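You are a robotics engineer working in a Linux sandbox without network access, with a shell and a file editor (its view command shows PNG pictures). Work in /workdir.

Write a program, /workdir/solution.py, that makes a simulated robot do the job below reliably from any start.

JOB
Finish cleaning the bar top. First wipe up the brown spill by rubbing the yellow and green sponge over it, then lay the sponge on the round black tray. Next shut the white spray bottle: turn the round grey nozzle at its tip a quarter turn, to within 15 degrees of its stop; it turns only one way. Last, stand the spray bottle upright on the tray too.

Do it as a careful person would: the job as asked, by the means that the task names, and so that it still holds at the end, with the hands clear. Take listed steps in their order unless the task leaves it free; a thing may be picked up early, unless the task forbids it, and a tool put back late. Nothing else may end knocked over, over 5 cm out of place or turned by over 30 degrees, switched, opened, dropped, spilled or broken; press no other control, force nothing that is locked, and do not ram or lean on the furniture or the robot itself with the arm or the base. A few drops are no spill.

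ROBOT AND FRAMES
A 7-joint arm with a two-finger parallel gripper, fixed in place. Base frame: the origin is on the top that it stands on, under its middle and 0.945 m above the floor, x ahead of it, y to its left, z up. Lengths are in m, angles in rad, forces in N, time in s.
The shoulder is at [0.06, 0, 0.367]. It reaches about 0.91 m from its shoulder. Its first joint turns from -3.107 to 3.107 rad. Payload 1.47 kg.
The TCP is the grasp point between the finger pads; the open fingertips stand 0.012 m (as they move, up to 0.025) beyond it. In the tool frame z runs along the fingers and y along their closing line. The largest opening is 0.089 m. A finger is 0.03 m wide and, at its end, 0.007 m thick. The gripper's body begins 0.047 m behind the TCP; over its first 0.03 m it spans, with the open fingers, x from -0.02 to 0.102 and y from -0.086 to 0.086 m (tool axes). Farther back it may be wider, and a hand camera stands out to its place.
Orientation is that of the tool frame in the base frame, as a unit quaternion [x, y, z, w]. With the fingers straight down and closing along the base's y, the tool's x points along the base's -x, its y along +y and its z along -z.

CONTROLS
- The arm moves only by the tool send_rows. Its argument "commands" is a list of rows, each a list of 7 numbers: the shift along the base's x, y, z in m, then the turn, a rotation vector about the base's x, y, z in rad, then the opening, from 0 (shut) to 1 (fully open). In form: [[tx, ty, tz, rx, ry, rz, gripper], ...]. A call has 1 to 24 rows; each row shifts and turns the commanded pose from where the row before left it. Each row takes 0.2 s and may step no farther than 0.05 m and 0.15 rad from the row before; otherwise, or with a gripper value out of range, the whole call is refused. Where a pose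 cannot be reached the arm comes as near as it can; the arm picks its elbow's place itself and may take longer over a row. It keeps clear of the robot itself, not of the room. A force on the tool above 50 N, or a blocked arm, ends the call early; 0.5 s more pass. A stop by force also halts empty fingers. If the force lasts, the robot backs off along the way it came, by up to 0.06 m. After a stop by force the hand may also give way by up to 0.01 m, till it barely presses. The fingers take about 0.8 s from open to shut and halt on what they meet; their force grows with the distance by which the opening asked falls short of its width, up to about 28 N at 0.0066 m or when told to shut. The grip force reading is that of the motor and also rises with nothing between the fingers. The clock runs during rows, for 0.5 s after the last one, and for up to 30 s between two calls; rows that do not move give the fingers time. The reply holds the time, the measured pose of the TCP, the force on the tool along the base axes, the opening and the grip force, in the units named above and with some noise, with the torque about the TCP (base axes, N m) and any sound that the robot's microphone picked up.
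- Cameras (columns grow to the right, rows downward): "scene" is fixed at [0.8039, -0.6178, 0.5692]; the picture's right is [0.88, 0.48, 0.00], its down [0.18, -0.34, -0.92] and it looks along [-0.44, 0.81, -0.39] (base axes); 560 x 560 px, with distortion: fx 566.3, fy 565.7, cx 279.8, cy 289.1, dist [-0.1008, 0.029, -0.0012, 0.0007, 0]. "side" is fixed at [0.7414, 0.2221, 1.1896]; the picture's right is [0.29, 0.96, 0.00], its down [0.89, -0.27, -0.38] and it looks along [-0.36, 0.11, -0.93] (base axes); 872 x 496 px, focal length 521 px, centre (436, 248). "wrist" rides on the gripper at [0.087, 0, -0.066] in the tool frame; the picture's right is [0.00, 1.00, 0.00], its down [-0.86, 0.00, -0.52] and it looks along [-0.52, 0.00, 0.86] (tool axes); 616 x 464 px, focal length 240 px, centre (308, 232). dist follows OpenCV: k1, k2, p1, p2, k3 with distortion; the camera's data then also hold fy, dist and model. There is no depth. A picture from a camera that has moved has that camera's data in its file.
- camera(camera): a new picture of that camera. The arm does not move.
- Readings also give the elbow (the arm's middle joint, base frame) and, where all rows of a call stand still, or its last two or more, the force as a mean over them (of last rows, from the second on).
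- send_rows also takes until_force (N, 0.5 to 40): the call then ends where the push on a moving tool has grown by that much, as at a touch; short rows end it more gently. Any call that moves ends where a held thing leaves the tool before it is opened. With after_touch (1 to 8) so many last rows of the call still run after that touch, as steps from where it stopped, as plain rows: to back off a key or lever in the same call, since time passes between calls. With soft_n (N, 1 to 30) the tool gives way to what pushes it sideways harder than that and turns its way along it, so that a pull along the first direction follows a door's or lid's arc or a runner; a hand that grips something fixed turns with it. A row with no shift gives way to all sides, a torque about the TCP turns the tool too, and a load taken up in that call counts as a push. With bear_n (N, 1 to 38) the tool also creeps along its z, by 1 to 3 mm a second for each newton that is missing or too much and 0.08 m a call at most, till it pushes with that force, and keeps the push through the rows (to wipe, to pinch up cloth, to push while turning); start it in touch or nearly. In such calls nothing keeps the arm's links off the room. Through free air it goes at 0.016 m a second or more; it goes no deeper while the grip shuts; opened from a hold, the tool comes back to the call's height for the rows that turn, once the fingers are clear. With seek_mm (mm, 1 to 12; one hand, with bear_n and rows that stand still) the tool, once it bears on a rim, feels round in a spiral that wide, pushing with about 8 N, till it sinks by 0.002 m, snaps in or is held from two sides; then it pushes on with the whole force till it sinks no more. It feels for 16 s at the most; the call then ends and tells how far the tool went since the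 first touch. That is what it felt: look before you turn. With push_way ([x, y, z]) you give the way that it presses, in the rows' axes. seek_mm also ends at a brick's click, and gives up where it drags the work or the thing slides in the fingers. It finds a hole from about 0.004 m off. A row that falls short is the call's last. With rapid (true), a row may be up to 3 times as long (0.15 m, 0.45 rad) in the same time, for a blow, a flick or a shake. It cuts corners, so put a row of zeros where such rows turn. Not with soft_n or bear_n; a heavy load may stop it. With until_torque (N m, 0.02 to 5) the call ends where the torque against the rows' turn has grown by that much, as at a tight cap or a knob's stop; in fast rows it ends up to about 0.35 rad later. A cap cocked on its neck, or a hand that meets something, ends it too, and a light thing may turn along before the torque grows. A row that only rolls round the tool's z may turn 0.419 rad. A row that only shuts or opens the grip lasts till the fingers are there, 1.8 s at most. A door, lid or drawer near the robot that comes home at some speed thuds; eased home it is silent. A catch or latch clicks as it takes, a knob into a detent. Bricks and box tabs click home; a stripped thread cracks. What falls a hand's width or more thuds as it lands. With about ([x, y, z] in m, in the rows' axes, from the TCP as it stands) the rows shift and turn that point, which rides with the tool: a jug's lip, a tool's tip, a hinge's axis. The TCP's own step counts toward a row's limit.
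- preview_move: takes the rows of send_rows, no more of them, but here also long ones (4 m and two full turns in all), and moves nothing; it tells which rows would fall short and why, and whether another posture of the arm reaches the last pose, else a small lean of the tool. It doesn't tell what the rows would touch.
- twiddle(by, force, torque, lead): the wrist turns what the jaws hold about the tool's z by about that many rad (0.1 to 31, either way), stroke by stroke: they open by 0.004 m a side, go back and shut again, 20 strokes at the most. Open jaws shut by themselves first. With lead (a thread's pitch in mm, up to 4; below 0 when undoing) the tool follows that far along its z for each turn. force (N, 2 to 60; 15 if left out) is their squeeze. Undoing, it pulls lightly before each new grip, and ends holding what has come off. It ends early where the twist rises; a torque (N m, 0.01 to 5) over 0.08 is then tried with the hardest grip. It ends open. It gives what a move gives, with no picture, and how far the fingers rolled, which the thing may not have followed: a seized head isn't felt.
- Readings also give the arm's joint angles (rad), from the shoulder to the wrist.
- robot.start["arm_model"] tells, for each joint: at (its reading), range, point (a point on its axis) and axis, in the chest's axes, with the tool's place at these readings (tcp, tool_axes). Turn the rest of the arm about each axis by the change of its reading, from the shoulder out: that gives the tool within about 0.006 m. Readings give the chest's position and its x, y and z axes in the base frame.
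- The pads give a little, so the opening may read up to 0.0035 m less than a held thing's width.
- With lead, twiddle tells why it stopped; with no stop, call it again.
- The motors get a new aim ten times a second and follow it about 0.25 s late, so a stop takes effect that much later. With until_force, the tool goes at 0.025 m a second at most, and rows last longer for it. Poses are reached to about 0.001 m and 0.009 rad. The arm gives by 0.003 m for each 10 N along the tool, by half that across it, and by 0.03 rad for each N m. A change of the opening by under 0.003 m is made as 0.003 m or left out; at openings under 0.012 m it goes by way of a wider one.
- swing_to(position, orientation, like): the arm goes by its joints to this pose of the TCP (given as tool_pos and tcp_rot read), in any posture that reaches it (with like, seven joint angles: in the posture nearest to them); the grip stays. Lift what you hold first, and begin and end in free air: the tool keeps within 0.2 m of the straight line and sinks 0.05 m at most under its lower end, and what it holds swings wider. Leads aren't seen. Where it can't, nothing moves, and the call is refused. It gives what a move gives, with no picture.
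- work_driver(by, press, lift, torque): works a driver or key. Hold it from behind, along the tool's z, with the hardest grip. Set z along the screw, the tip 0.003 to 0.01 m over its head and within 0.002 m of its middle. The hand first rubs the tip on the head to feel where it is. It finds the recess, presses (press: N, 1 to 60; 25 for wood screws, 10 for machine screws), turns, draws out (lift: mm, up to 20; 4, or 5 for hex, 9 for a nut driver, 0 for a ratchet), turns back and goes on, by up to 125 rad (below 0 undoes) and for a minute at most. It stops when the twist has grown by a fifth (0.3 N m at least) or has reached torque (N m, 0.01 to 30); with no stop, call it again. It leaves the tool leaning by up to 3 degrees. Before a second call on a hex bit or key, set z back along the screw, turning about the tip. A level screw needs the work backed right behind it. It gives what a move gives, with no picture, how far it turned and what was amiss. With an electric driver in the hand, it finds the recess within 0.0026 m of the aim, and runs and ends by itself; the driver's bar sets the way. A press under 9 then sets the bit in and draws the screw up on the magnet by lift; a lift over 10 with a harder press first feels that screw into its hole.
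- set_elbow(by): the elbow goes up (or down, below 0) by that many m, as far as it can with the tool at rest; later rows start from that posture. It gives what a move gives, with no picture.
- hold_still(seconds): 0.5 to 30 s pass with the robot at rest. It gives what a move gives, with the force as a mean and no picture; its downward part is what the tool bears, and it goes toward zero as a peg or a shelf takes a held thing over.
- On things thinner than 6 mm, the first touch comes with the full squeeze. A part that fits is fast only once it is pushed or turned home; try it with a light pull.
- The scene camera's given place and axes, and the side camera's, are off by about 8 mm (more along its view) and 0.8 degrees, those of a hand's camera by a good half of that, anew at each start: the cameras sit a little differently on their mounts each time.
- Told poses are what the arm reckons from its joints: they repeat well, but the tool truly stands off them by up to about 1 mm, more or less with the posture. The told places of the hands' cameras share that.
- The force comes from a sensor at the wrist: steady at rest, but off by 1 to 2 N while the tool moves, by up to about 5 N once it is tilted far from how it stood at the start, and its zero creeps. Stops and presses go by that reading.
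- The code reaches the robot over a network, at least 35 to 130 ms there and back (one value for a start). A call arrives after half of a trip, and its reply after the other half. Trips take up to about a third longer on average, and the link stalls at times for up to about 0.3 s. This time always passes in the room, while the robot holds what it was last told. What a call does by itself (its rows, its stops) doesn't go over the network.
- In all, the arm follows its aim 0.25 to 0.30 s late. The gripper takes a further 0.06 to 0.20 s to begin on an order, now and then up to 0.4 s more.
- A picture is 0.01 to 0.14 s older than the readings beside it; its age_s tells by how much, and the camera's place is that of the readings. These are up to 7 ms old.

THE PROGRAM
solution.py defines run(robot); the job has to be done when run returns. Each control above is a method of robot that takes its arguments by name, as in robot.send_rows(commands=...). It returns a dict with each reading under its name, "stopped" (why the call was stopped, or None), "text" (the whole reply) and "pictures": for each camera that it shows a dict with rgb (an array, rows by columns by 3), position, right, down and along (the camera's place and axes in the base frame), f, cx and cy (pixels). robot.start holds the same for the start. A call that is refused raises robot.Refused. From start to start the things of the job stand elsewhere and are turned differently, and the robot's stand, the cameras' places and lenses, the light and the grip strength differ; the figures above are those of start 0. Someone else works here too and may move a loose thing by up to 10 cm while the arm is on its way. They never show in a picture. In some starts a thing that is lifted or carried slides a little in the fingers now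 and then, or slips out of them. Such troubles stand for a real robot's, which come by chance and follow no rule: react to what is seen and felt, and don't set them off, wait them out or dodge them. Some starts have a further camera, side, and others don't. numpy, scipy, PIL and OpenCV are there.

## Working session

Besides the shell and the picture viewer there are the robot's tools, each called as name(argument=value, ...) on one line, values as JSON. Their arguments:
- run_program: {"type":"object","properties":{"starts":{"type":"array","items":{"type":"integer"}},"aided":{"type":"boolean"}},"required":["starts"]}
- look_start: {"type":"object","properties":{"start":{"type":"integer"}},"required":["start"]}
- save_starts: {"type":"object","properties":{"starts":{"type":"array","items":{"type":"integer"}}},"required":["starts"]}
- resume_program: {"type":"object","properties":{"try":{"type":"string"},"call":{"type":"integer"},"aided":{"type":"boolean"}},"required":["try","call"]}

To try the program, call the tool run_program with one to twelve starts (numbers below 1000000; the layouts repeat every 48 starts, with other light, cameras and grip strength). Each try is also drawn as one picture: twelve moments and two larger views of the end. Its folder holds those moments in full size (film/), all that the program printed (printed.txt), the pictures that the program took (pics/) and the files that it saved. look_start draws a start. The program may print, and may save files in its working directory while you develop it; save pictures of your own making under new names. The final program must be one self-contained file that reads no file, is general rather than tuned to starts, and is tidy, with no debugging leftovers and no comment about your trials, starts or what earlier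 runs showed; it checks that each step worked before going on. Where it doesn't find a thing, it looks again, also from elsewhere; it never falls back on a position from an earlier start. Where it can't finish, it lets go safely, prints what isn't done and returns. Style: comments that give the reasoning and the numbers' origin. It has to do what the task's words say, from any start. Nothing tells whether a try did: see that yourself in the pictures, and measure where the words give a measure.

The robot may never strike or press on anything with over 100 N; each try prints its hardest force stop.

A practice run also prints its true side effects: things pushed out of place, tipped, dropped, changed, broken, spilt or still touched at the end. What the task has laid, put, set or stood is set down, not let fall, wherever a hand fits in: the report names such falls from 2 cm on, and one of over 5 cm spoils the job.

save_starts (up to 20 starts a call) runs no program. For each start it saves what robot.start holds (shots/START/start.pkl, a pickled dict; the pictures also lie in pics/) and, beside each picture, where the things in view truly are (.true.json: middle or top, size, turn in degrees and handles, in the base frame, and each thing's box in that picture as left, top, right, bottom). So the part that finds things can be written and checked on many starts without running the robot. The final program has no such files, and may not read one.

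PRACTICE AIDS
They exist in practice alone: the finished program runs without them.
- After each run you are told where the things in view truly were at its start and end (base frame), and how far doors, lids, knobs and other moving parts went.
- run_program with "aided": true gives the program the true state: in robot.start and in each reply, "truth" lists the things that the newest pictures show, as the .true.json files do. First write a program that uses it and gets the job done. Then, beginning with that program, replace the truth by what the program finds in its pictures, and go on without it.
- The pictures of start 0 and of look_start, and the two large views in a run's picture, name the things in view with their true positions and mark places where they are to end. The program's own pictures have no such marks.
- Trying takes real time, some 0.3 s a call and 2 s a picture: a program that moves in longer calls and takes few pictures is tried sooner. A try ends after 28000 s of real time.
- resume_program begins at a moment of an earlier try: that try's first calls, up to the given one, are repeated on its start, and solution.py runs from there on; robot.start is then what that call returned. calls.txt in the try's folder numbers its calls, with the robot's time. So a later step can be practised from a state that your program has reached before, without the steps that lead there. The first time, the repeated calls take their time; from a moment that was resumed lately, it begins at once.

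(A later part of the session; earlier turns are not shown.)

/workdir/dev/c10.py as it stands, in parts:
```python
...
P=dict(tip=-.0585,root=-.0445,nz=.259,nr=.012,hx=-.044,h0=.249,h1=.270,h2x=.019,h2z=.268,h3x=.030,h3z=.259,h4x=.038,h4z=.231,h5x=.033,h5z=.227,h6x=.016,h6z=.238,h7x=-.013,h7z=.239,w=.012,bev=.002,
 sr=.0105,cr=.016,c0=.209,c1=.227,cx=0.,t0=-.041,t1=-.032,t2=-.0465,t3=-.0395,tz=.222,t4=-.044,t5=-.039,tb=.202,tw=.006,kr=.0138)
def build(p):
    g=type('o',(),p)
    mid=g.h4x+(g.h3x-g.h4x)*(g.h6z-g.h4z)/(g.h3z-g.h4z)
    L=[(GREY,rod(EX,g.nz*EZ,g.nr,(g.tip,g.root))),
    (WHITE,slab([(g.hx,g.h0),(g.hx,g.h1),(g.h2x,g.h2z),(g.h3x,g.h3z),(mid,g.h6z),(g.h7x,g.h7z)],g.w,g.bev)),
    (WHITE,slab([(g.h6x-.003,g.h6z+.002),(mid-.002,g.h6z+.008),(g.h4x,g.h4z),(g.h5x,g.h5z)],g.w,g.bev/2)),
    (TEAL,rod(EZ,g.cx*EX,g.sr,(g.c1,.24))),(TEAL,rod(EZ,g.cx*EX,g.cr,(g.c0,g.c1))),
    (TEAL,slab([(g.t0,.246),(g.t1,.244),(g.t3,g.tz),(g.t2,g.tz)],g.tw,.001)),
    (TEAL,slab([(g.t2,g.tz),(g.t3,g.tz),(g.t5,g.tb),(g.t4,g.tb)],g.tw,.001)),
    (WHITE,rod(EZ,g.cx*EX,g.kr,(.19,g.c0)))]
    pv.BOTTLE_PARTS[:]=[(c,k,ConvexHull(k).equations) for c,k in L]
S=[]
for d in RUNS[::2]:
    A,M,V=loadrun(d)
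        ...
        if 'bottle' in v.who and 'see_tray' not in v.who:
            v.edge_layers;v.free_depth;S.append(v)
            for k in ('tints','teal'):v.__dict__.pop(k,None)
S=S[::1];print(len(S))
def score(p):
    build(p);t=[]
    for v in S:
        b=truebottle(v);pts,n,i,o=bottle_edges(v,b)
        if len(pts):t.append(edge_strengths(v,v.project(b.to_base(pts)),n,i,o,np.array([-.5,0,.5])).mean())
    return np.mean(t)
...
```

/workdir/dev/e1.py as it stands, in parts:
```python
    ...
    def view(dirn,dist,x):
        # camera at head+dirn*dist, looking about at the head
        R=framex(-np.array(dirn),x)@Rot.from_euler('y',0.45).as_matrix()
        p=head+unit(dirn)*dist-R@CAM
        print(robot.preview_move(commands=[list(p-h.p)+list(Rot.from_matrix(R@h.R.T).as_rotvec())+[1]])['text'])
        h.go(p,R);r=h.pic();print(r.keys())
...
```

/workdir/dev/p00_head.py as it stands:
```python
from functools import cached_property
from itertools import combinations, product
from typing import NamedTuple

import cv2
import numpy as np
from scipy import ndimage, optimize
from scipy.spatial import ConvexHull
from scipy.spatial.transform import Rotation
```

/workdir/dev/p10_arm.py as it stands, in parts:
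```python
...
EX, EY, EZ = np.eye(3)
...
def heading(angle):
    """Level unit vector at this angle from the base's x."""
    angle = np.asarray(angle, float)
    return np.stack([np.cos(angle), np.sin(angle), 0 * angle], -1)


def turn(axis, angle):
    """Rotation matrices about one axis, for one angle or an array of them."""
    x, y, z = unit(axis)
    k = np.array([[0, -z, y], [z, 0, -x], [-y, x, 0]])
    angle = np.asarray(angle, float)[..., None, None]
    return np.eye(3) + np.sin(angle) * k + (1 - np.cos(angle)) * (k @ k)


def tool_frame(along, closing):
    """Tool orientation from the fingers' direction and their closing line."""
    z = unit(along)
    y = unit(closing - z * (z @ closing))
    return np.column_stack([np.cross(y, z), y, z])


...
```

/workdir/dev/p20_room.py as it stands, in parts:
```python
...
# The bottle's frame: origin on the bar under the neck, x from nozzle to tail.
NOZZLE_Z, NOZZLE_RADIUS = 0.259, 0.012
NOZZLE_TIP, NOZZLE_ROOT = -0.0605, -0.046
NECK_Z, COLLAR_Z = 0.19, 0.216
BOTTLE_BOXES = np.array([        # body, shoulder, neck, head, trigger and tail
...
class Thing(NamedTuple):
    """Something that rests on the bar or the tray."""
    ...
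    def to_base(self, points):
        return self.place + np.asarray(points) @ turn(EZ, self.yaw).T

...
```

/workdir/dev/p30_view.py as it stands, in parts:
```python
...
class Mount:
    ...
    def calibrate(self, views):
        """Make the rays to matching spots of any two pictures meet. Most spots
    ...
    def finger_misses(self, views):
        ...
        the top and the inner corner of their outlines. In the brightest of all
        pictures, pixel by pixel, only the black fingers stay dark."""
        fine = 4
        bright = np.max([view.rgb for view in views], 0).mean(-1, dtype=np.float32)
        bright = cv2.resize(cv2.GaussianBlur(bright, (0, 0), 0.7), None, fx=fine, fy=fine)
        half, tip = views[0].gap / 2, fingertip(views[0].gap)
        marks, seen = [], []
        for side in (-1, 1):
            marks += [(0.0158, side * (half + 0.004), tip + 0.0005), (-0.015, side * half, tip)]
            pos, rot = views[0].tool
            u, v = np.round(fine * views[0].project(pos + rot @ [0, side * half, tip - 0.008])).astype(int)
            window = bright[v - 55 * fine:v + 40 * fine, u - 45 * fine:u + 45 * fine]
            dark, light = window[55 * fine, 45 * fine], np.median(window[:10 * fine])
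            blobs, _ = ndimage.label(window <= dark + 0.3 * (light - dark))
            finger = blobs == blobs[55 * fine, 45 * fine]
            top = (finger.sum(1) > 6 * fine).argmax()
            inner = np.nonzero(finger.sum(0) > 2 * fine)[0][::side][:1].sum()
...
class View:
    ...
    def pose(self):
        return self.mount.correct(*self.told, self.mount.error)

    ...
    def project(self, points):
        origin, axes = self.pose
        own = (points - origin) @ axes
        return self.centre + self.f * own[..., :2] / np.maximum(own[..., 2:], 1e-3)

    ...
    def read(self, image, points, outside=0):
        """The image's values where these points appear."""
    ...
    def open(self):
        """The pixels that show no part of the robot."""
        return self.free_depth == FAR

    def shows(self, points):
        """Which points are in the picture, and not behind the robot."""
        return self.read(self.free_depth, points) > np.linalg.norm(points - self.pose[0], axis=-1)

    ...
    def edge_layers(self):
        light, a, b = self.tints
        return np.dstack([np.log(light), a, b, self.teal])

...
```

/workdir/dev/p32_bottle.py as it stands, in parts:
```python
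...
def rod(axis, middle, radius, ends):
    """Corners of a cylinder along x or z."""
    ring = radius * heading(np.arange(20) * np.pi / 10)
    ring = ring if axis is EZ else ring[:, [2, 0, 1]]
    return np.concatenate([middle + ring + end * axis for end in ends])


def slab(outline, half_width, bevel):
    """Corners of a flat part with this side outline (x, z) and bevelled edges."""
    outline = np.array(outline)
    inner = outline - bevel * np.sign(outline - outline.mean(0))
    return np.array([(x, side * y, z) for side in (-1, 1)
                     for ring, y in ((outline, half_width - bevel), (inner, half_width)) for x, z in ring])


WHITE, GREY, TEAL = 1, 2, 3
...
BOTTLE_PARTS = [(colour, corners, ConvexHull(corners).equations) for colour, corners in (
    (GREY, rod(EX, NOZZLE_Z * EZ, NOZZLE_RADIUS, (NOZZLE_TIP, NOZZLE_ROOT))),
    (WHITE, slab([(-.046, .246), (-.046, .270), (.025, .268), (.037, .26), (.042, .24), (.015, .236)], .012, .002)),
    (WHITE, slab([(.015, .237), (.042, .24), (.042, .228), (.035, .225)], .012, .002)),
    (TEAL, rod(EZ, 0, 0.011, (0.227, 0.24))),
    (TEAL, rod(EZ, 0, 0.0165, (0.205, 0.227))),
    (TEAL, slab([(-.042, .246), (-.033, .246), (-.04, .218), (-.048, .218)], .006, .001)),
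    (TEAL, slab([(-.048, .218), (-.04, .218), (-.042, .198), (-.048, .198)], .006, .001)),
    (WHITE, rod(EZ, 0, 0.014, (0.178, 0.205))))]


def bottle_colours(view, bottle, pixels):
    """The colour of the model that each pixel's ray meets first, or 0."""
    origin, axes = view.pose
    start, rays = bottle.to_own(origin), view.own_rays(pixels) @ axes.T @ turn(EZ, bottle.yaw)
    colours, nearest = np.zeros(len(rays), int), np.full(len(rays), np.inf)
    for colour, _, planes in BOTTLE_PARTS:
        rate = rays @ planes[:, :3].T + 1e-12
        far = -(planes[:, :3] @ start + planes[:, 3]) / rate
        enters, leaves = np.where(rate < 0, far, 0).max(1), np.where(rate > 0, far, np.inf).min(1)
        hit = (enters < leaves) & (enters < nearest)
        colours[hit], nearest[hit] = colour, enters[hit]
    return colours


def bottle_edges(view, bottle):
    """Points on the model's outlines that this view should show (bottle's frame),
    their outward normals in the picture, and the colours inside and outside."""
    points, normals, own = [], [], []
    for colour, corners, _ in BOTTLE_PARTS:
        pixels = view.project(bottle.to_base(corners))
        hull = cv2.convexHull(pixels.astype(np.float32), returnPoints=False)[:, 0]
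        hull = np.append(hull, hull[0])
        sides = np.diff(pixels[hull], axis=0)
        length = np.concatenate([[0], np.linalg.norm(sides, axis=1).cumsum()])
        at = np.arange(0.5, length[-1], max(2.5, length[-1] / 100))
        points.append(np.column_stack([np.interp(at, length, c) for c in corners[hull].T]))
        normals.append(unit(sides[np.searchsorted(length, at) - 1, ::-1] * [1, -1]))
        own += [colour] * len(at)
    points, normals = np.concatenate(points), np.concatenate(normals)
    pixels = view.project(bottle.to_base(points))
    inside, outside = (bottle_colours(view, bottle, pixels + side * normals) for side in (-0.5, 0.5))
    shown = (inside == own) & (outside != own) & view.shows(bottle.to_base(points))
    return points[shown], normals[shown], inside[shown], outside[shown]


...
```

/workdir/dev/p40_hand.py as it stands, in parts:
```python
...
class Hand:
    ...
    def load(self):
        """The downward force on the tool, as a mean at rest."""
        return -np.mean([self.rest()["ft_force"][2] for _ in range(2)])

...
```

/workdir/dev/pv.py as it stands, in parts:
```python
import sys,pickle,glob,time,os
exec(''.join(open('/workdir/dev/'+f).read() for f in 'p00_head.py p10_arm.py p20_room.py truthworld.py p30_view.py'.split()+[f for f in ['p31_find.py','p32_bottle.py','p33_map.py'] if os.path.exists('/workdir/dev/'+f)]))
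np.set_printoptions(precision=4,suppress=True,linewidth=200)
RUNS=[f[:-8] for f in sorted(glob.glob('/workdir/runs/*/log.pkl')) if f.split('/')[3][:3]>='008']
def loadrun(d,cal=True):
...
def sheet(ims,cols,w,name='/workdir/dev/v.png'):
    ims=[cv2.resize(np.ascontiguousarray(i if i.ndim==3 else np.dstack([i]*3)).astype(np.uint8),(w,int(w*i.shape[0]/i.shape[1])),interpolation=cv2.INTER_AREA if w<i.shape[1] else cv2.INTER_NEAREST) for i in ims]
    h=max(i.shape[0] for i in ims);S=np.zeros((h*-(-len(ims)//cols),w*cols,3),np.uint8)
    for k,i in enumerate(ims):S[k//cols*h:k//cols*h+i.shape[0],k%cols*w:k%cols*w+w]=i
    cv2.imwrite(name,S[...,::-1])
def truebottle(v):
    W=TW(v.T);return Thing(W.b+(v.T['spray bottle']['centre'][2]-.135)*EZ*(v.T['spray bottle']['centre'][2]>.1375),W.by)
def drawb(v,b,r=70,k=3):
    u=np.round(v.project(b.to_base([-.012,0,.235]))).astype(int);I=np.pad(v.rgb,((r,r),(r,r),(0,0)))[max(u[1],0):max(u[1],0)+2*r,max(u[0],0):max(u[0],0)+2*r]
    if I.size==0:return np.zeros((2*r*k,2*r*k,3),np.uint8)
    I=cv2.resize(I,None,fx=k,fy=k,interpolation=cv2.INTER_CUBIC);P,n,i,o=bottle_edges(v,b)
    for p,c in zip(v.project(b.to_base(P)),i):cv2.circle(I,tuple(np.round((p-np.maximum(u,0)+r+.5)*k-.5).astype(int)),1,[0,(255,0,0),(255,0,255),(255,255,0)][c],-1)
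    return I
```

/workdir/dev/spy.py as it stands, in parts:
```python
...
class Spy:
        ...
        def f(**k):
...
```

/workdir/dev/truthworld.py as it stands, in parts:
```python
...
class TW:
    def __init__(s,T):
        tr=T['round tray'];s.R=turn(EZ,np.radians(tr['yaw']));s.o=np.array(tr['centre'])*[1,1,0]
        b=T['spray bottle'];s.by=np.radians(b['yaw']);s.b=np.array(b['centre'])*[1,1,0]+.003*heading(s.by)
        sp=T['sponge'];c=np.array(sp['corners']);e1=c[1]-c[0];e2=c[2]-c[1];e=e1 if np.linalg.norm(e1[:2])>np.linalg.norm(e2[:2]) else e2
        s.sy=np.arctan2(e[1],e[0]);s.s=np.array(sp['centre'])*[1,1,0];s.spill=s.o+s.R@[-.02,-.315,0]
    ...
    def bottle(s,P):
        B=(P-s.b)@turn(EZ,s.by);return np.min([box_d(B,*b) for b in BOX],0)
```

View /workdir/dev/v.png

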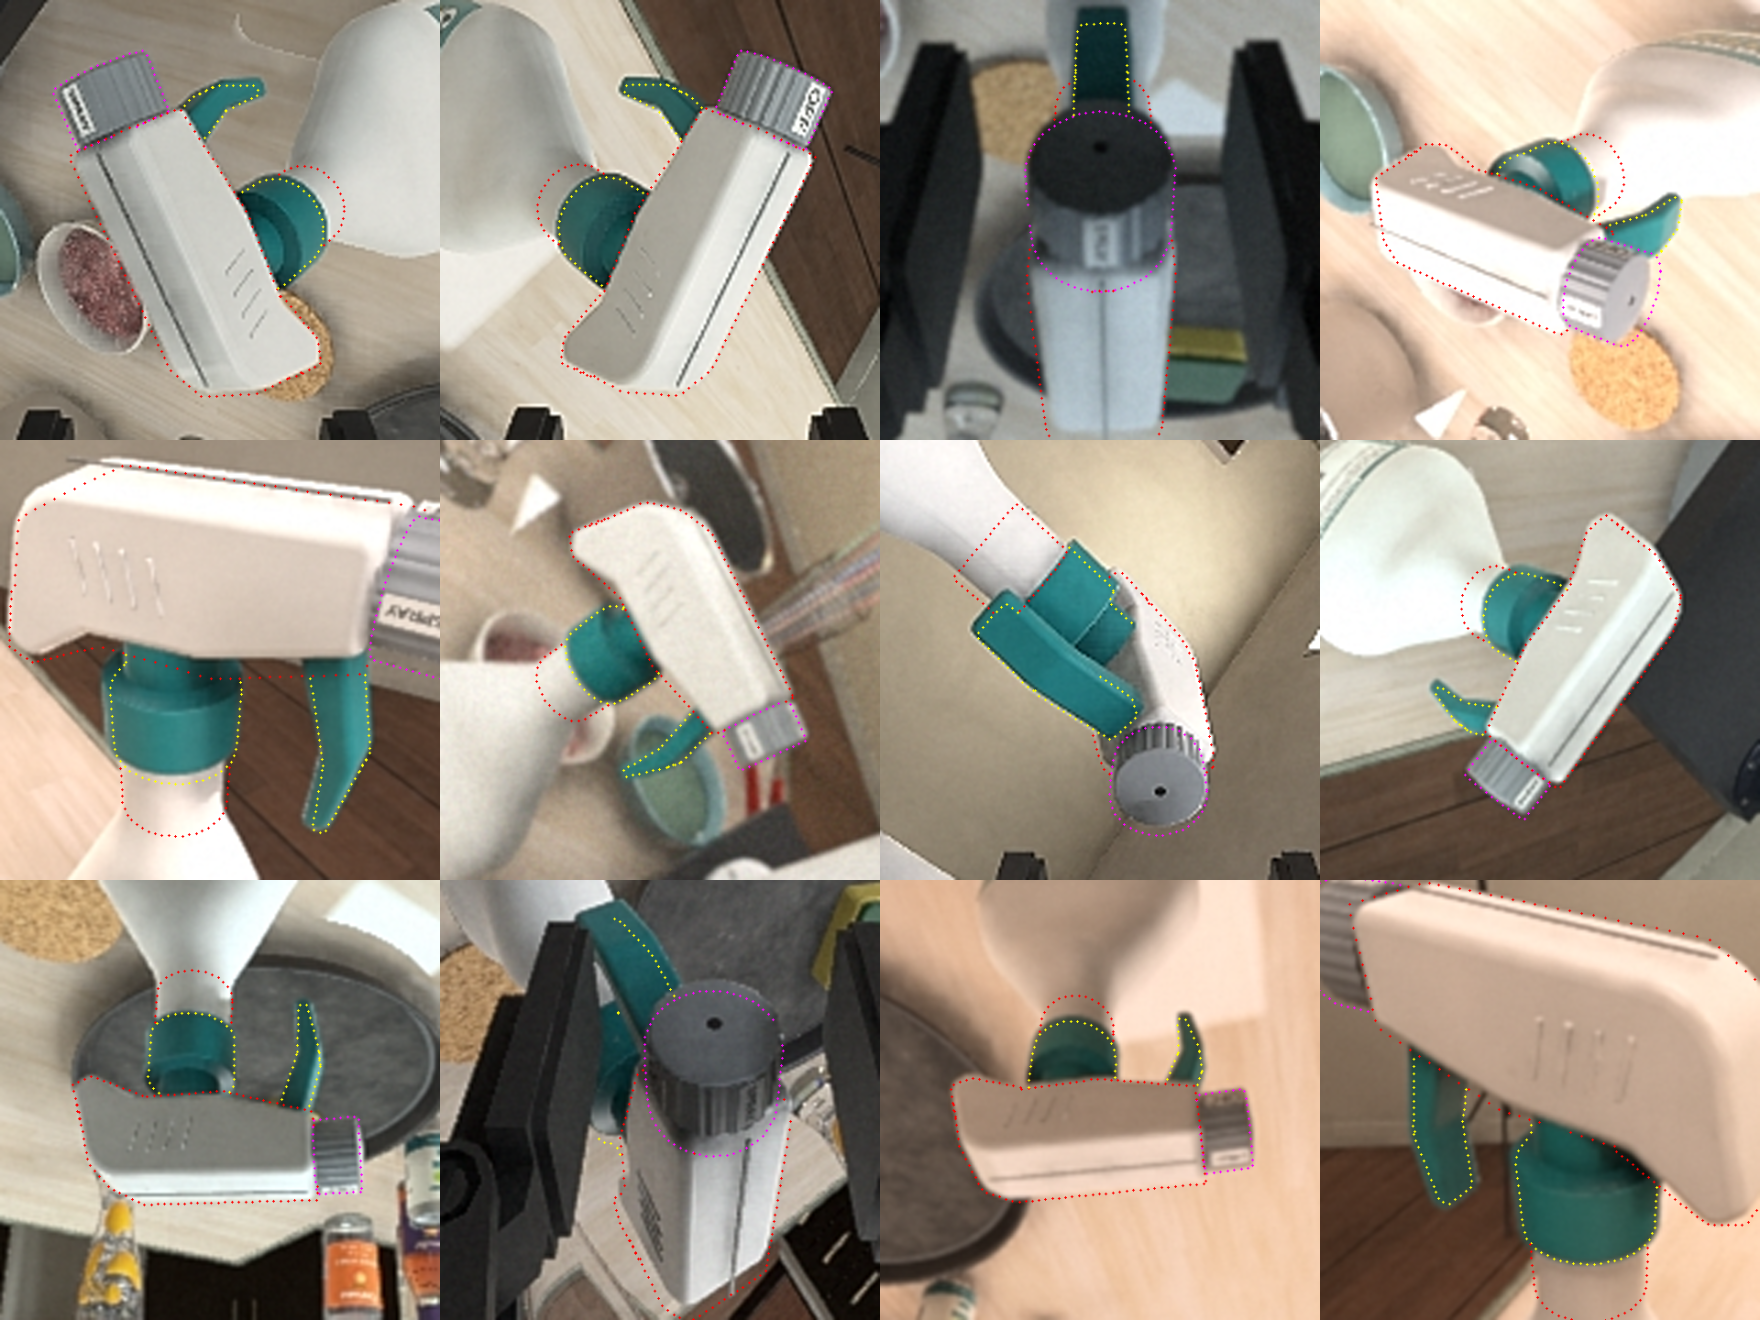

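```bash
cd /workdir/dev; python3 - <<'E'
s=open('p32_bottle.py').read()
s=s.replace("shown = (inside == own) & (outside != own) & view.shows(bottle.to_base(points))","shown = (inside == own) & (outside != own) & (points[:, 2] > NECK_Z) & view.shows(bottle.to_base(points))")
open('p32_bottle.py','w').write(s)
s=open('c10.py').read()
a=s.index('P=dict');b=s.index('def build')
s=s[:a]+"""P={'tip': -0.058, 'root': -0.044, 'nz': 0.2585, 'nr': 0.012, 'hx': -0.0435, 'h0': 0.2473, 'h1': 0.2693, 'h2x': 0.0175, 'h2z': 0.267, 'h3x': 0.03, 'h3z': 0.26, 'h4x': 0.038, 'h4z': 0.2295, 'h5x': 0.0315, 'h5z': 0.227, 'h6x': 0.0145, 'h6z': 0.236, 'h7x': -0.0147, 'h7z': 0.237, 'w': 0.012, 'bev': 0.002, 'sr': 0.0112, 'cr': 0.0155, 'c0': 0.2085, 'c1': 0.2255, 'cx': -0.001, 't0': -0.0392, 't1': -0.032, 't2': -0.046, 't3': -0.039, 'tz': 0.221, 't4': -0.0433, 't5': -0.0395, 'tb': 0.2015, 'tw': 0.0065, 'kr': 0.0138}
"""+s[b:]
s=s.replace("(.19,g.c0)","(.18,g.c0)").replace("RUNS[::2]","RUNS").replace("S.append(v)","S.append(v);v.off=np.zeros(4);v.d=d")
a=s.index('def score')
s=s[:a]+'''
def one(v,off):
    b=truebottle(v);b=Thing(b.place+off[:3],b.yaw+off[3]/.04);pts,n,i,o=bottle_edges(v,b)
    if not len(pts):return 0
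    px=v.project(b.to_base(pts));L=np.dstack([v.edge_layers[...,:3]])
    line=px[:,None]+np.array([-.3,.3])[:,None]*n[:,None]
    w,y=(cv2.remap(L,(line+s*.7*n[:,None]).astype(np.float32),None,cv2.INTER_LINEAR) for s in (-1,1))
    g=np.linalg.norm(w-y,axis=-1)
    return (g/(g+.25)).mean()
def score(p):
    build(p);return np.mean([one(v,v.off) for v in S])
def poses():
    build(P)
    for v in S:
        # only shifts across the view: depth stays as told
        b=truebottle(v);f=tool_frame(b.to_base([0,0,.24])-v.pose[0],EX)
        def off(x):return np.append(f[:,:2]@x[:2],x[2])
        G=np.array(list(product(np.linspace(-.003,.003,7),repeat=2)));x=np.append(G[np.argmax([one(v,off([*g,0])) for g in G])],0)
        v.off=off(optimize.minimize(lambda x:-one(v,off(x)),x,method='Nelder-Mead',options=dict(initial_simplex=x+np.vstack([np.zeros(3),np.eye(3)*.0006]),xatol=1e-4,fatol=1)).x)
for step in (.001,.0005,.0003):
    poses();best=score(P)
    for k in P:
        for sg in (1,-1):
            moved=0
            while moved<3:
                q=dict(P);q[k]+=sg*step;s=score(q)
                if s>best+2e-5:P,best=q,s;moved+=1
                else:break
            if moved:break
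    print(best,{k:round(v,4) for k,v in P.items()},flush=True)
build(P)
for d in RUNS:
    print(d[-7:],*[np.round(np.append(v.off[:3]@turn(EZ,truebottle(v).yaw),v.off[3])*1e3,1) for v in S if v.d==d])
print(np.mean([v.off[:3]@turn(EZ,truebottle(v).yaw) for v in S],0))
def bb(v):b=truebottle(v);return Thing(b.place+v.off[:3],b.yaw+v.off[3]/.04)
sheet([drawb(v,bb(v),80,3) for v in S[::9][:12]],4,440)
'''
open('c10.py','w').write(s)
E
OMP_NUM_THREADS=1 timeout 570 python3 c10.py
```

```text
120
0.48575878 {'tip': -0.057, 'root': -0.043, 'nz': 0.2585, 'nr': 0.012, 'hx': -0.0435, 'h0': 0.2473, 'h1': 0.2693, 'h2x': 0.0175, 'h2z': 0.267, 'h3x': 0.03, 'h3z': 0.26, 'h4x': 0.038, 'h4z': 0.2295, 'h5x': 0.0325, 'h5z': 0.227, 'h6x': 0.0165, 'h6z': 0.236, 'h7x': -0.0117, 'h7z': 0.237, 'w': 0.012, 'bev': 0.002, 'sr': 0.0102, 'cr': 0.0155, 'c0': 0.2085, 'c1': 0.2265, 'cx': -0.001, 't0': -0.0402, 't1': -0.032, 't2': -0.046, 't3': -0.039, 'tz': 0.222, 't4': -0.0433, 't5': -0.0395, 'tb': 0.2015, 'tw': 0.0065, 'kr': 0.0138}
0.49750474 {'tip': -0.057, 'root': -0.043, 'nz': 0.2585, 'nr': 0.012, 'hx': -0.0435, 'h0': 0.2473, 'h1': 0.2688, 'h2x': 0.018, 'h2z': 0.267, 'h3x': 0.03, 'h3z': 0.26, 'h4x': 0.038, 'h4z': 0.23, 'h5x': 0.0325, 'h5z': 0.227, 'h6x': 0.0165, 'h6z': 0.236, 'h7x': -0.0107, 'h7z': 0.237, 'w': 0.012, 'bev': 0.002, 'sr': 0.0102, 'cr': 0.0155, 'c0': 0.209, 'c1': 0.2265, 'cx': -0.001, 't0': -0.0402, 't1': -0.032, 't2': -0.046, 't3': -0.039, 'tz': 0.222, 't4': -0.0433, 't5': -0.039, 'tb': 0.2015, 'tw': 0.0065, 'kr': 0.0133}
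0.4995708 {'tip': -0.057, 'root': -0.043, 'nz': 0.2585, 'nr': 0.012, 'hx': -0.0435, 'h0': 0.2473, 'h1': 0.2688, 'h2x': 0.018, 'h2z': 0.267, 'h3x': 0.03, 'h3z': 0.26, 'h4x': 0.038, 'h4z': 0.23, 'h5x': 0.0325, 'h5z': 0.227, 'h6x': 0.0165, 'h6z': 0.236, 'h7x': -0.0107, 'h7z': 0.237, 'w': 0.012, 'bev': 0.002, 'sr': 0.0102, 'cr': 0.0158, 'c0': 0.209, 'c1': 0.2259, 'cx': -0.0007, 't0': -0.0402, 't1': -0.032, 't2': -0.046, 't3': -0.039, 'tz': 0.222, 't4': -0.0433, 't5': -0.039, 'tb': 0.2015, 'tw': 0.0065, 'kr': 0.0133}
_start0 [-0.6  0.3 -0.4 -0.1] [-0.2  0.1 -0.  -0.5] [-0.9  1.  -0.5  0. ] [-1.2  1.1 -1.4 -0.1] [-0.5  0.4 -0.5  0.8] [-0.9  0.2 -0.1 -0. ] [ 0.7  0.2  0.5 -0.1]
_start1 [-0.8 -0.2 -0.1  0.2] [-0.2  0.4  0.3 -0.3] [-1.2 -0.6 -1.2 -0.1] [-1.2 -0.3 -1.8 -0.1] [-1.1 -0.4  0.1  1. ] [-1.5  0.5 -0.   0.1] [-0.1 -0.  -0.1 -0.9]
_start2 [-1.2  0.6 -0.9  0.5] [-1.2  0.8  0.7  0. ] [-1.1  0.4 -1.1  0.3] [-1.4  0.3 -2.3  0.1] [-1.2  0.2 -1.   0.4] [-1.5  1.   0.8 -0.5] [-0.2  0.2  0.5 -1. ]
_start3 [-0.4 -0.3  0.3 -0. ] [-0.9 -1.3 -1.4 -0.4] [-1.4 -1.1 -1.5 -0.2] [-1.5 -1.  -2.3 -0.1] [-0.7 -0.5  0.4  0.7] [-0.7 -1.2 -1.3  0.1] [ 1.   0.1  1.5 -0.1]
start52 [ 0.7 -0.7  0.8  0.1] [ 1.4 -0.   1.1  0.1] [ 0.1  1.1  1.1 -0.1] [ 0.5  1.4  0.6 -0.3] [ 1.1 -0.1  1.6  0.5] [ 1.1 -0.7  0.9  0.2] [ 0.8 -0.7  1.9  0.7]
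start53 [-2.5 -0.8 -0.2  0.6] [-1.7 -0.8  1.2  0.2] [-1.9 -1.1 -1.7  0.5] [-1.6 -1.6 -1.9  0. ] [-1.6 -1.4  0.3  0.5] [-1.5 -1.4  1.5 -0.3] [-2.2 -1.9 -1.5 -0.1] [-1.7 -2.2 -1.7 -0.4] [-1.6 -1.5  0.4  1.2] [-1.8 -1.3  1.5  0.3] [-0.8 -0.7  0.7  0.7]
start54 [ 0.8 -0.1  0.3  0.2] [-0.6 -0.2 -0.4 -1. ] [-0.  -0.1  0.  -0.2] [ 1.4 -0.1 -0.4 -0.4] [ 0.3 -0.4  0.8  0.7] [-1.5 -0.7 -0.6 -0.7] [ 0.4 -0.2  0.1  0.4]
start55 [-1.  -1.   0.6 -0. ] [ 0.1 -0.9 -0.2 -0.3] [ 0.2  0.3 -0.5 -0.5] [ 0.5  0.6 -0.8 -0.8] [-1.  -0.1 -0.2  0.1] [-0.  -0.3 -0.1 -0.3] [ 0.  -0.2  0.3  1.3]
start56 [ 1.4  0.8 -0.7  1. ] [0.2 1.1 0.4 0.1] [ 0.7  1.4 -0.7  0.1] [ 1.2  1.7 -1.2 -0.2] [-0.9 -0.  -0.4  1.2] [-0.2 -0.7 -1.1  0.1] [ 0.7  0.2  0.6 -0. ]
start57 [-0.9 -0.4  0.1  0.9] [ 0.   0.  -0.   0.3] [-0.5 -0.4  0.3  0.1] [ 0.9 -1.   0.2 -0.1] [-0.2 -0.3  0.4 -0. ] [ 0.4 -0.1 -0.1 -0.3] [ 0.1 -0.4  0.2 -0.4] [ 1.3 -0.9  0.  -0.4] [-0.1 -0.1  0.1  0.2] [ 0.4  0.4 -0.4 -0.2] [ 0.7  0.5 -0.1  0.3]
start61 [ 1.   0.7 -0.3  0.2] [-0.6  0.6  0.2 -0.2] [-1.5  1.9 -0.5 -0.2] [-1.2  1.9 -0.9  0. ] [-0.1  0.2 -0.4  0.7] [-0.2  0.  -0.1 -0.7] [ 1.   0.2 -0.1  1.4]
start64 [-0.1  0.4 -0.4 -0.3] [ 0.1 -0.   0.1 -1. ] [-1.1  1.3 -0.7 -0.4] [-1.5  2.1 -1.7  0.1] [-0.9  0.2 -0.9  1. ] [-0.7  0.2 -0.4 -0.8] [ 0.3  0.3 -0.6  0.6]
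start67 [-1.4  0.2 -0.6  0.7] [-1.1 -0.5 -0.7 -0.1] [-2.1  1.4 -1.7  0.2] [-1.7  1.8 -2.2  0.2] [-1.1  0.1 -0.8  0.6] [-0.1 -0.5 -0.9 -0.9] [ 0.2  0.2  0.5 -0.4]
start70 [-0.2  0.  -0.1  0.9] [-0.6 -0.5 -0.6 -0.1] [-1.4  1.  -1.2  0.5] [-1.4  1.1 -2.1  0.5] [-0.4 -0.2  0.   1.2] [-0.9 -0.3 -0.5  0.1] [0.9 0.  0.2 0.8]
start83 [-1.5 -0.3 -0.3  0.7] [-0.5 -0.8 -0.8 -0.8] [ 0.3  1.  -0.1 -0.3] [ 0.8  1.3 -0.6 -0.4] [-1.3  0.  -0.4  0.4] [-0.8 -0.7 -0.8 -0.4] [-0.2  0.   0.3 -0.6]
start86 [-0.   0.2 -0.2  0.6] [-0.7 -0.2 -0.3 -0.2] [-1.1  0.1 -1.   0.2] [-1.3  0.3 -1.9  0.1] [-0.3 -0.  -0.1  1. ] [-1.2  0.1 -0.3 -0.1] [ 0.7 -0.2  0.6  0.2]
[-0.0005 -0.     -0.0003]
```

View /workdir/dev/v.png

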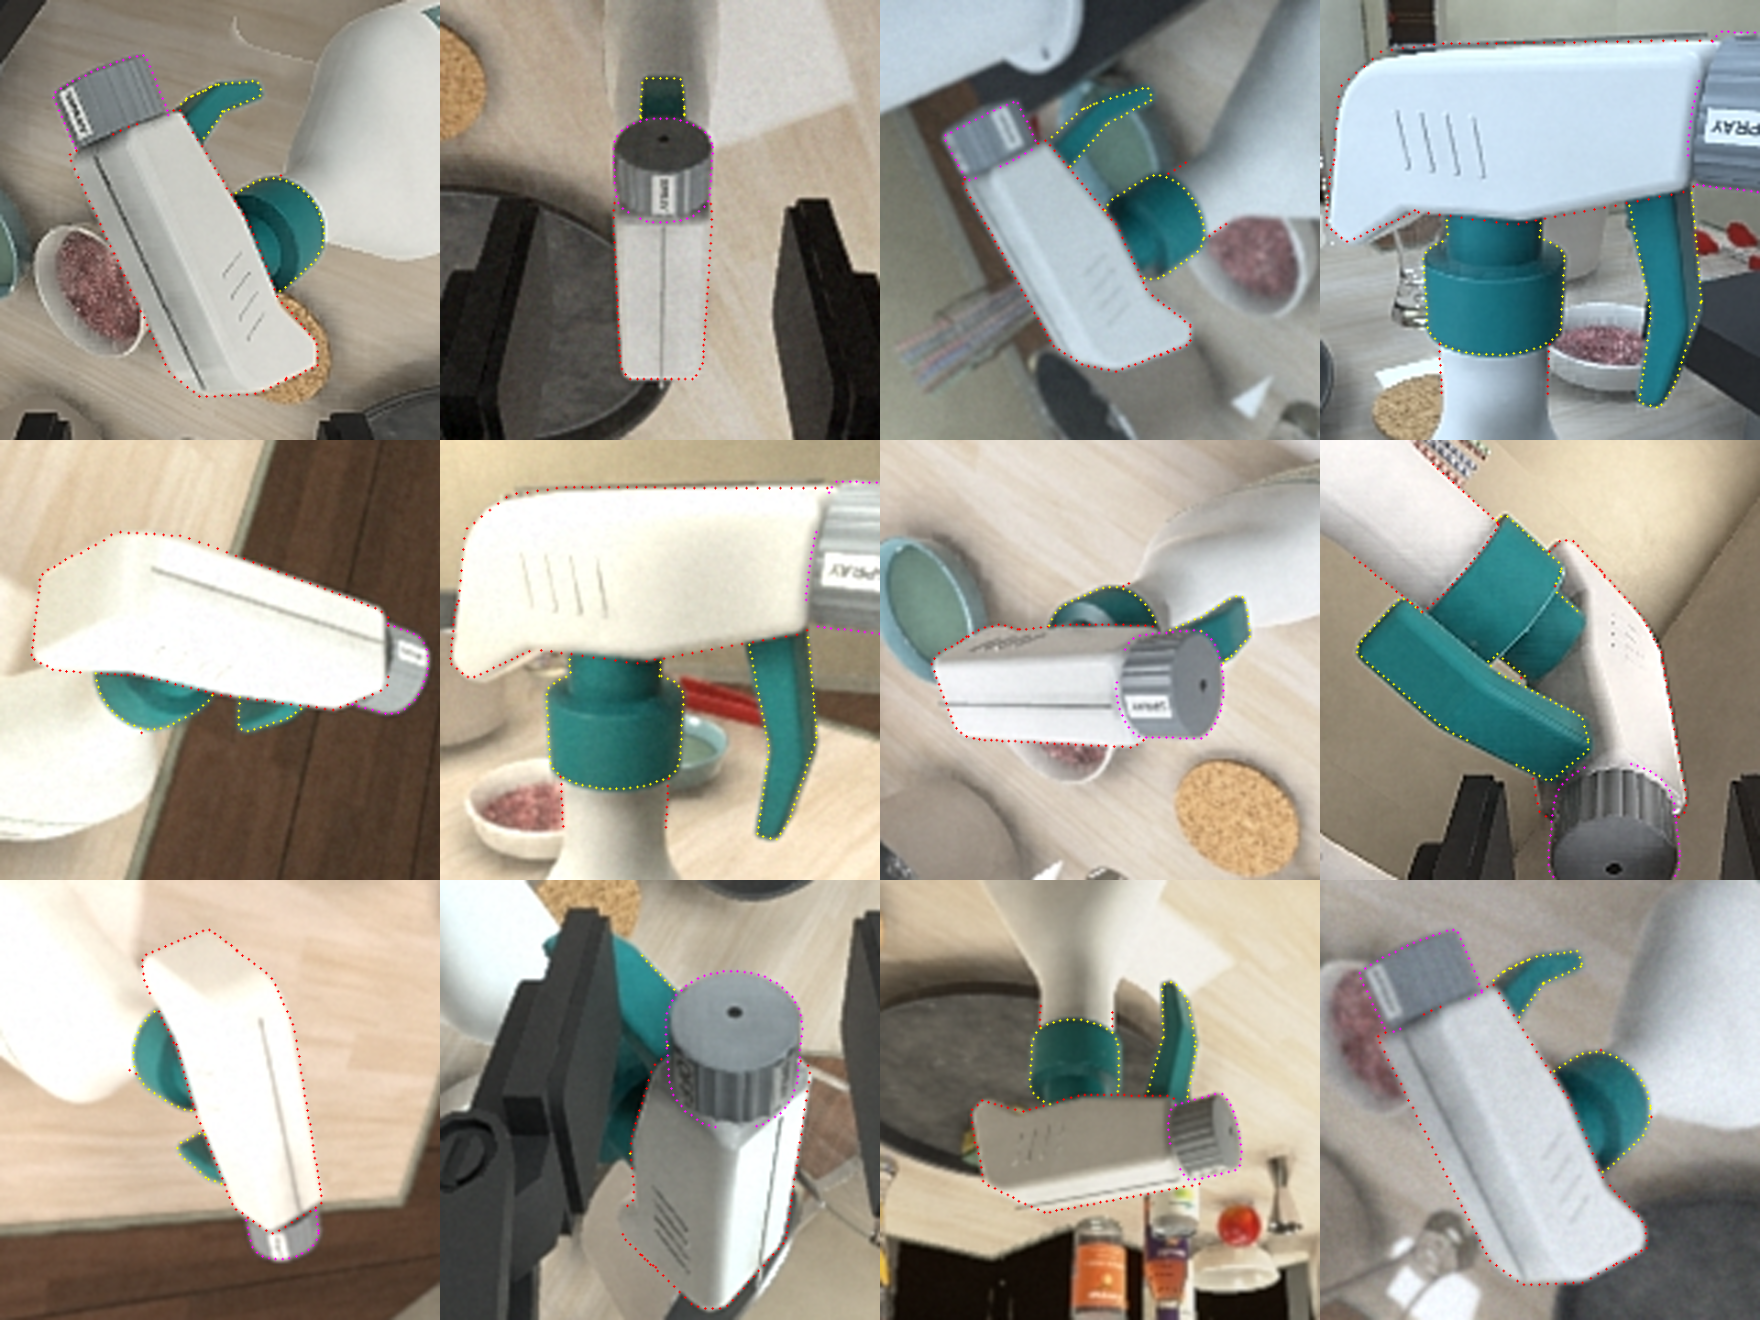

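```bash
cd /workdir/dev; python3 - <<'E'
s=open('p32_bottle.py').read()
a=s.index("    (GREY, rod(");b=s.index("def bottle_colours")
s=s[:a]+'''    (GREY, rod(EX, NOZZLE_Z * EZ, NOZZLE_RADIUS, (NOZZLE_TIP, NOZZLE_ROOT))),
    (WHITE, slab([(-43, 247.3), (-43, 268.8), (18.5, 267), (30.5, 260), (37, 236), (-10, 237)], 12, 2)),
    (WHITE, slab([(14, 238), (35, 244), (38.5, 230), (33, 227)], 12, 1)),
    (TEAL, rod(EZ, 0, 0.0102, (0.226, 0.24))),
    (TEAL, rod(EZ, 0, 0.0158, (0.209, 0.226))),
    (TEAL, slab([(-39.7, 246), (-31.5, 244), (-38.5, 222), (-45.5, 222)], 6.5, 1)),
    (TEAL, slab([(-45.5, 222), (-38.5, 222), (-38.5, 201.5), (-42.8, 201.5)], 6.5, 1)),
    (WHITE, rod(EZ, 0, 0.0135, (0.18, 0.209))))]


'''+s[b:]
s=s.replace('''    """Corners of a flat part with this side outline (x, z) and bevelled edges."""''','''    """Corners of a flat part with this side outline (x, z) and bevelled edges, given in mm."""''')
s=s.replace("for x, z in ring])","for x, z in ring]) / 1000")
open('p32_bottle.py','w').write(s)
s=open('p20_room.py').read()
s=s.replace("NOZZLE_Z, NOZZLE_RADIUS = 0.259, 0.012","NOZZLE_Z, NOZZLE_RADIUS = 0.2585, 0.012").replace("-0.0605, -0.046","-0.0565, -0.0425").replace("NECK_Z, COLLAR_Z = 0.19, 0.216","NECK_Z, COLLAR_Z = 0.19, 0.218")
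open('p20_room.py','w').write(s)
s=open('truthworld.py').read()
s=s.replace("+.003*heading(s.by)","+.002*heading(s.by)")
open('truthworld.py','w').write(s)
E
cat > c11.py <<'E'
from pv import *
def one(v,off):
    b=truebottle(v);b=Thing(b.place+off[:3],b.yaw+off[3]/.04);pts,n,i,o=bottle_edges(v,b)
    if not len(pts):return 0
    px=v.project(b.to_base(pts));L=np.dstack([v.edge_layers[...,:3]])
    line=px[:,None]+np.array([-.3,.3])[:,None]*n[:,None]
    w,y=(cv2.remap(L,(line+s*.7*n[:,None]).astype(np.float32),None,cv2.INTER_LINEAR) for s in (-1,1))
    g=np.linalg.norm(w-y,axis=-1)
    return (g/(g+.25)).mean()
D=[]
for r,d in enumerate(RUNS):
    A,M,V=loadrun(d)
    for v in V[:-1]:
        if 'bottle' in v.who and 'see_tray' not in v.who:
            b=truebottle(v);c=b.to_base([-.01,0,.24]);f=tool_frame(c-v.pose[0],v.pose[1][:,1])
            def off(x):return np.append(f[:,:2]@x[:2],x[2])
            G=np.array(list(product(np.linspace(-.003,.003,7),repeat=2)));x=np.append(G[np.argmax([one(v,off([*g,0])) for g in G])],0)
            x=optimize.minimize(lambda x:-one(v,off(x)),x,method='Nelder-Mead',options=dict(initial_simplex=x+np.vstack([np.zeros(3),np.eye(3)*.0006]),xatol=1e-4,fatol=1)).x
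            D.append((r,x,f,c,v.pose,b,v.who,v.told,M.error))
pickle.dump([(*d[:5],tuple(d[5]),*d[6:]) for d in D],open('off.pkl','wb'))
E
cat > c12.py <<'E'
from pv import *
D=pickle.load(open('off.pkl','rb'));X=[];Y=[];R=[]
for r,x,f,c,(o,ax),b,who,told,err in D:
    # a true camera further shifted by t / turned by w makes the thing appear shifted by -(t + w x (c-o))
    J=np.column_stack([-ax,-np.cross(ax.T,c-o).T,heading(b[1]),EZ])
    X.append(f[:,:2].T@J);Y.append(x[:2]);R+=[r,r]
X=np.concatenate(X);Y=np.concatenate(Y);R=np.array(R)
p=np.linalg.lstsq(X,Y,rcond=None)[0];print(p*1e3,Y.std(),(Y-X@p).std())
for r in range(16):
    k=R==r;print(RUNS[r][-7:],np.round([d for d in D if d[0]==r][0][-1]*1e3,1),np.round((Y-X@p)[k]*1e3,1))
E
OMP_NUM_THREADS=1 python3 c11.py; python3 c12.py
```

```text
[ 0.3146  0.7588 -3.6513 -3.6667 -2.0823  0.6339  0.2931  0.3055] 0.0009368240077989587 0.0006101489439623825
_start0 [-0.8  4.   6.9 -0.9 -0.8 -2. ] [ 0.5  0.1 -0.2  0.6  0.2  0.8 -0.   0.5  0.5  0.2  0.2  0.1 -0.4 -0.3]
_start1 [-0.9 -3.9  2.5 -2.  -1.7 -3.3] [-0.2  0.4 -0.1  0.5 -0.7  0.5 -0.3  0.4 -0.5  0.1 -0.8 -0.2 -0.2  0.7]
_start2 [ 1.4 -3.7 12.7 -5.2 10.9  5.9] [ 0.7 -0.6  0.3 -0.4  0.2  0.7  0.2  0.1  0.4 -0.7  0.3 -0.9 -0.3 -0.2]
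_start3 [-0.1 -4.2  3.3  0.1 -5.9 10.4] [-0.3  1.  -0.2 -1.2 -1.2  0.3 -1.  -0.  -0.6  0.6 -0.5 -1.1 -0.5 -1. ]
start52 [ 1.4 -1.  -5.   4.8  5.3 -2.3] [-1.1 -0.3 -2.   0.6  1.   0.7  0.8  0.5 -2.1  0.7  0.1 -1.  -0.2 -1.7]
start53 [-0.1 -4.2 -1.2  8.6  2.8  6.7] [ 0.9 -1.3  1.7 -0.   0.6 -0.4  0.7 -0.1  0.5 -1.1  1.6 -0.7  0.2 -0.9  0.  -0.5  0.4 -1.1  1.8 -0.5  1.3 -0.1]
start54 [ 2.3 -2.5 -2.   0.6  3.4  6.7] [-0.5 -0.1 -0.7  0.5  0.1  0.1 -0.  -1.2  0.1 -0.  -0.3 -0.9 -0.4  0.4]
start55 [-2.3 -6.2  5.3  3.3  4.1 -1.6] [ 0.8  0.  -0.4 -0.1 -0.7  0.3 -0.5  0.2 -0.5  1.2  0.1  0.6  0.4  0.2]
start56 [ 0.  -4.5 -5.6  7.   0.9  4.5] [-0.3 -1.1 -0.4 -0.2 -0.3 -0.9 -0.3 -1.3  0.7  0.7  0.7 -0.2 -0.6 -0.1]
start57 [ 0.5 -3.8  3.7 -0.4 -6.7 -0.2] [ 0.5  0.6 -0.3  0.5  0.3  0.7  0.8  0.9 -0.1  0.4 -0.4  0.1  0.2 -0.1  0.6  0.1 -0.2  0.8 -0.8  0.2 -0.4  0.6]
start61 [-0.5 -0.9  2.4 -0.3 -7.  -6.6] [-0.  -0.8  0.4  0.4  0.4  0.   0.2  0.4  0.7  0.9 -0.1  0.6 -0.8  0.6]
start64 [ 3.2 -2.8  5.8 -2.7 -2.3  9.4] [ 0.3  1.3 -0.3  0.6  0.7  0.5 -0.   0.1  0.7 -0.2  0.3  0.3 -0.   1. ]
start67 [-1.8 -5.9  3.9 -2.9 -7.  -2.5] [ 0.1 -0.4  0.5 -0.3  0.  -0.7  0.2 -0.6  0.6 -0.5  0.8 -0.   0.   0. ]
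start70 [-0.6 -4.9 15.8 -1.9 -1.8  0.6] [ 0.2  0.6 -0.7  0.1 -0.2  0.2 -0.4  0.1 -0.2  0.7 -0.3 -0.1 -0.5  0. ]
start83 [ 1.3 -0.6  9.  -3.1 -5.8  1.3] [-0.2 -0.6  0.1 -0.5  0.  -0.2 -0.  -0.6 -0.  -0.5  0.3 -0.4 -0.6  0. ]
start86 [ 0.5  2.  -0.4  0.1  0.4  5.5] [ 0.4  0.9 -0.4  0.1 -0.4  0.8 -0.5  0.3  0.1  0.6 -0.1 -0.3 -0.3 -0.2]
```

```bash
cd /workdir/dev; sed -i 's/marks += \[(0.0158, side \* (half + 0.004), tip + 0.0005), (-0.015, side \* half, tip)\]/marks += [(0.0158, side * (half + 0.004), tip + 0.0005+MK[0]), (-0.015, side * (half+MK[1]), tip)]/' p30_view.py; grep -n "MK" p30_view.py
cat > c13.py <<'E'
import pv
from pv import *
D=pickle.load(open('off.pkl','rb'))
E=[]
for d in RUNS:
    A,M,V=loadrun(d);e=[]
    for mk in ((0,0),(.001,0),(0,-.001)):
        pv.MK=mk;M.calibrate(V[:10]);e.append(M.error.copy())
    print(d[-7:],np.round(e[0]*1e3,1),np.round((e[1]-e[0])*1e3,1),np.round((e[2]-e[0])*1e3,1),M.stats.round(1),flush=True);E.append(e)
E=np.array(E);np.save('E.npy',E)
X=[];Y=[]
for r,x,f,c,(o,ax),b,who,told,err in D:
    J=np.column_stack([-ax,-np.cross(ax.T,c-o).T])
    X.append(f[:,:2].T@np.column_stack([J@(E[r,1]-E[r,0]),J@(E[r,2]-E[r,0]),heading(b[1]),EZ]));Y.append(x[:2]-f[:,:2].T@J@(E[r,0]-err))
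X=np.concatenate(X);Y=np.concatenate(Y)
p=np.linalg.lstsq(X,Y,rcond=None)[0];print(p*[1,1,1e3,1e3],Y.std(),(Y-X@p).std())
En=E[:,0]+p[0]*(E[:,1]-E[:,0])+p[1]*(E[:,2]-E[:,0]);print(En.mean(0)*1e3,En.std(0)*1e3)
E
OMP_NUM_THREADS=1 python3 c13.py
```

```text
101:            marks += [(0.0158, side * (half + 0.004), tip + 0.0005+MK[0]), (-0.015, side * (half+MK[1]), tip)]
_start0 [-0.8  4.   6.9 -0.9 -0.8 -2. ] [ 0.  -0.7  0.  -0.9 -0.1 -0. ] [ 0.4 -2.9 -0.3 -3.7 -0.7 -0.4] [ 5.8  1.8  6.4 -3.2]
_start1 [-0.8 -3.8  2.5 -1.1 -1.7 -3.4] [-0.  -0.9  0.1 -1.5  0.2  0. ] [-0.2  2.7  0.3  1.3  0.5  0.6] [-5.8  2.1 -6.  -1.4]
_start2 [ 1.4 -3.7 12.7 -5.1 10.8  6. ] [ 0.  -0.7 -0.   0.5  0.  -0. ] [ 0.   0.6  2.3 -0.2 -0.4 -0.1] [-0.6  5.4 -0.2  2.3]
_start3 [-0.1 -4.3  3.2 -0.4 -5.8 10.4] [ 0.1 -0.6  0.   0.4 -0.2  0.1] [-0.   0.6  2.1  0.8 -0.1 -0.1] [-2.6 -0.2 -3.2 -2.9]
start52 [ 1.4 -1.  -4.9  4.8  5.3 -2.3] [ 0.1 -0.7  0.  -0.5 -0.2  0. ] [-0.1  0.4  0.   0.1  0.2  0.1] [-0.9  1.9 -1.  -1.7]
start53 [-0.1 -4.2 -1.2  9.3  2.7  6.5] [ 0.  -0.7 -0.   0.2  0.  -0. ] [ 0.   0.5  2.7 -0.5 -0.   0.3] [-7.   1.2 -7.3 -1.4]
start54 [ 1.7 -2.3 -2.1  1.9  7.1  5.3] [ 0.2 -0.7  0.1 -0.3 -1.2  0.5] [-1.9  1.1 -1.  -0.2 -2.6  1.6] [-2.8  7.4 -3.1  1.9]
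start55 [-2.4 -6.2  5.5  3.1  4.4 -1.6] [-0.  -0.8  0.  -0.9  0.  -0. ] [ 1.2  1.5  0.1  2.2 -1.6 -0.2] [-3.2 -0.1 -3.  -4.1]
start56 [ 0.  -4.5 -5.6  7.   0.9  4.5] [ 0.  -0.8  0.  -0.9 -0.  -0. ] [ 0.4 -0.5 -0.2 -0.6 -0.4 -0.1] [ 0.9  1.4  1.  -2.9]
start57 [ 0.5 -3.8  3.7  0.3 -6.5 -0.2] [ 0.  -0.9  0.  -1.6 -0.1 -0.1] [ 0.   0.5 -0.2  0.3 -0.1  0.5] [-0.9  2.3 -1.5 -2.3]
start61 [-0.4 -1.   2.3 -0.8 -7.3 -6.7] [-0.1 -0.5  0.1  0.6  0.5  0. ] [ 0.6 -1.9  0.  -0.4  0.  -0.1] [ 4.3  0.7  4.7 -3.4]
start64 [ 3.2 -2.8  5.8 -2.7 -2.3  9.4] [ 0.  -0.8  0.  -0.9 -0.   0. ] [ 0.3 -0.   0.2 -0.  -0.4 -0.2] [ 0.1  1.4  0.3 -2.5]
start67 [-1.8 -5.9  3.9 -2.9 -7.  -2.5] [-0.  -0.7  0.   0.  -0.  -0.1] [ 0.1  0.6  2.4  0.5 -0.2 -0. ] [-2.7  0.3 -2.5 -2.1]
start70 [-0.6 -4.9 15.8 -1.9 -1.8  0.6] [ 0.  -0.8 -0.  -0.2  0.   0.2] [-0.1  0.6  2.3  0.   0.5 -0. ] [-8.2  1.8 -8.5 -1.3]
start83 [ 1.4 -0.6  9.  -3.1 -5.8  1.3] [-0.  -0.7  0.  -0.7  0.   0.1] [ 0.4  0.2 -0.   0.3 -0.4 -0. ] [-0.5  1.3 -0.6 -3. ]
start86 [ 0.5  2.  -0.5  0.   0.4  5.5] [-0.  -0.7 -0.  -0.9  0.  -0. ] [-0.   0.2  1.9 -0.3 -0.1 -0.1] [ 2.   2.   1.9 -1.2]
[-1.6343 -0.0783  0.05   -0.0058] 0.0009413793424706567 0.0007763816814334453
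[ 0.1566 -1.5037  3.4598  1.2442 -0.3328  1.8473] [1.3349 2.7327 5.6473 3.9766 5.5434 4.765 ]
```

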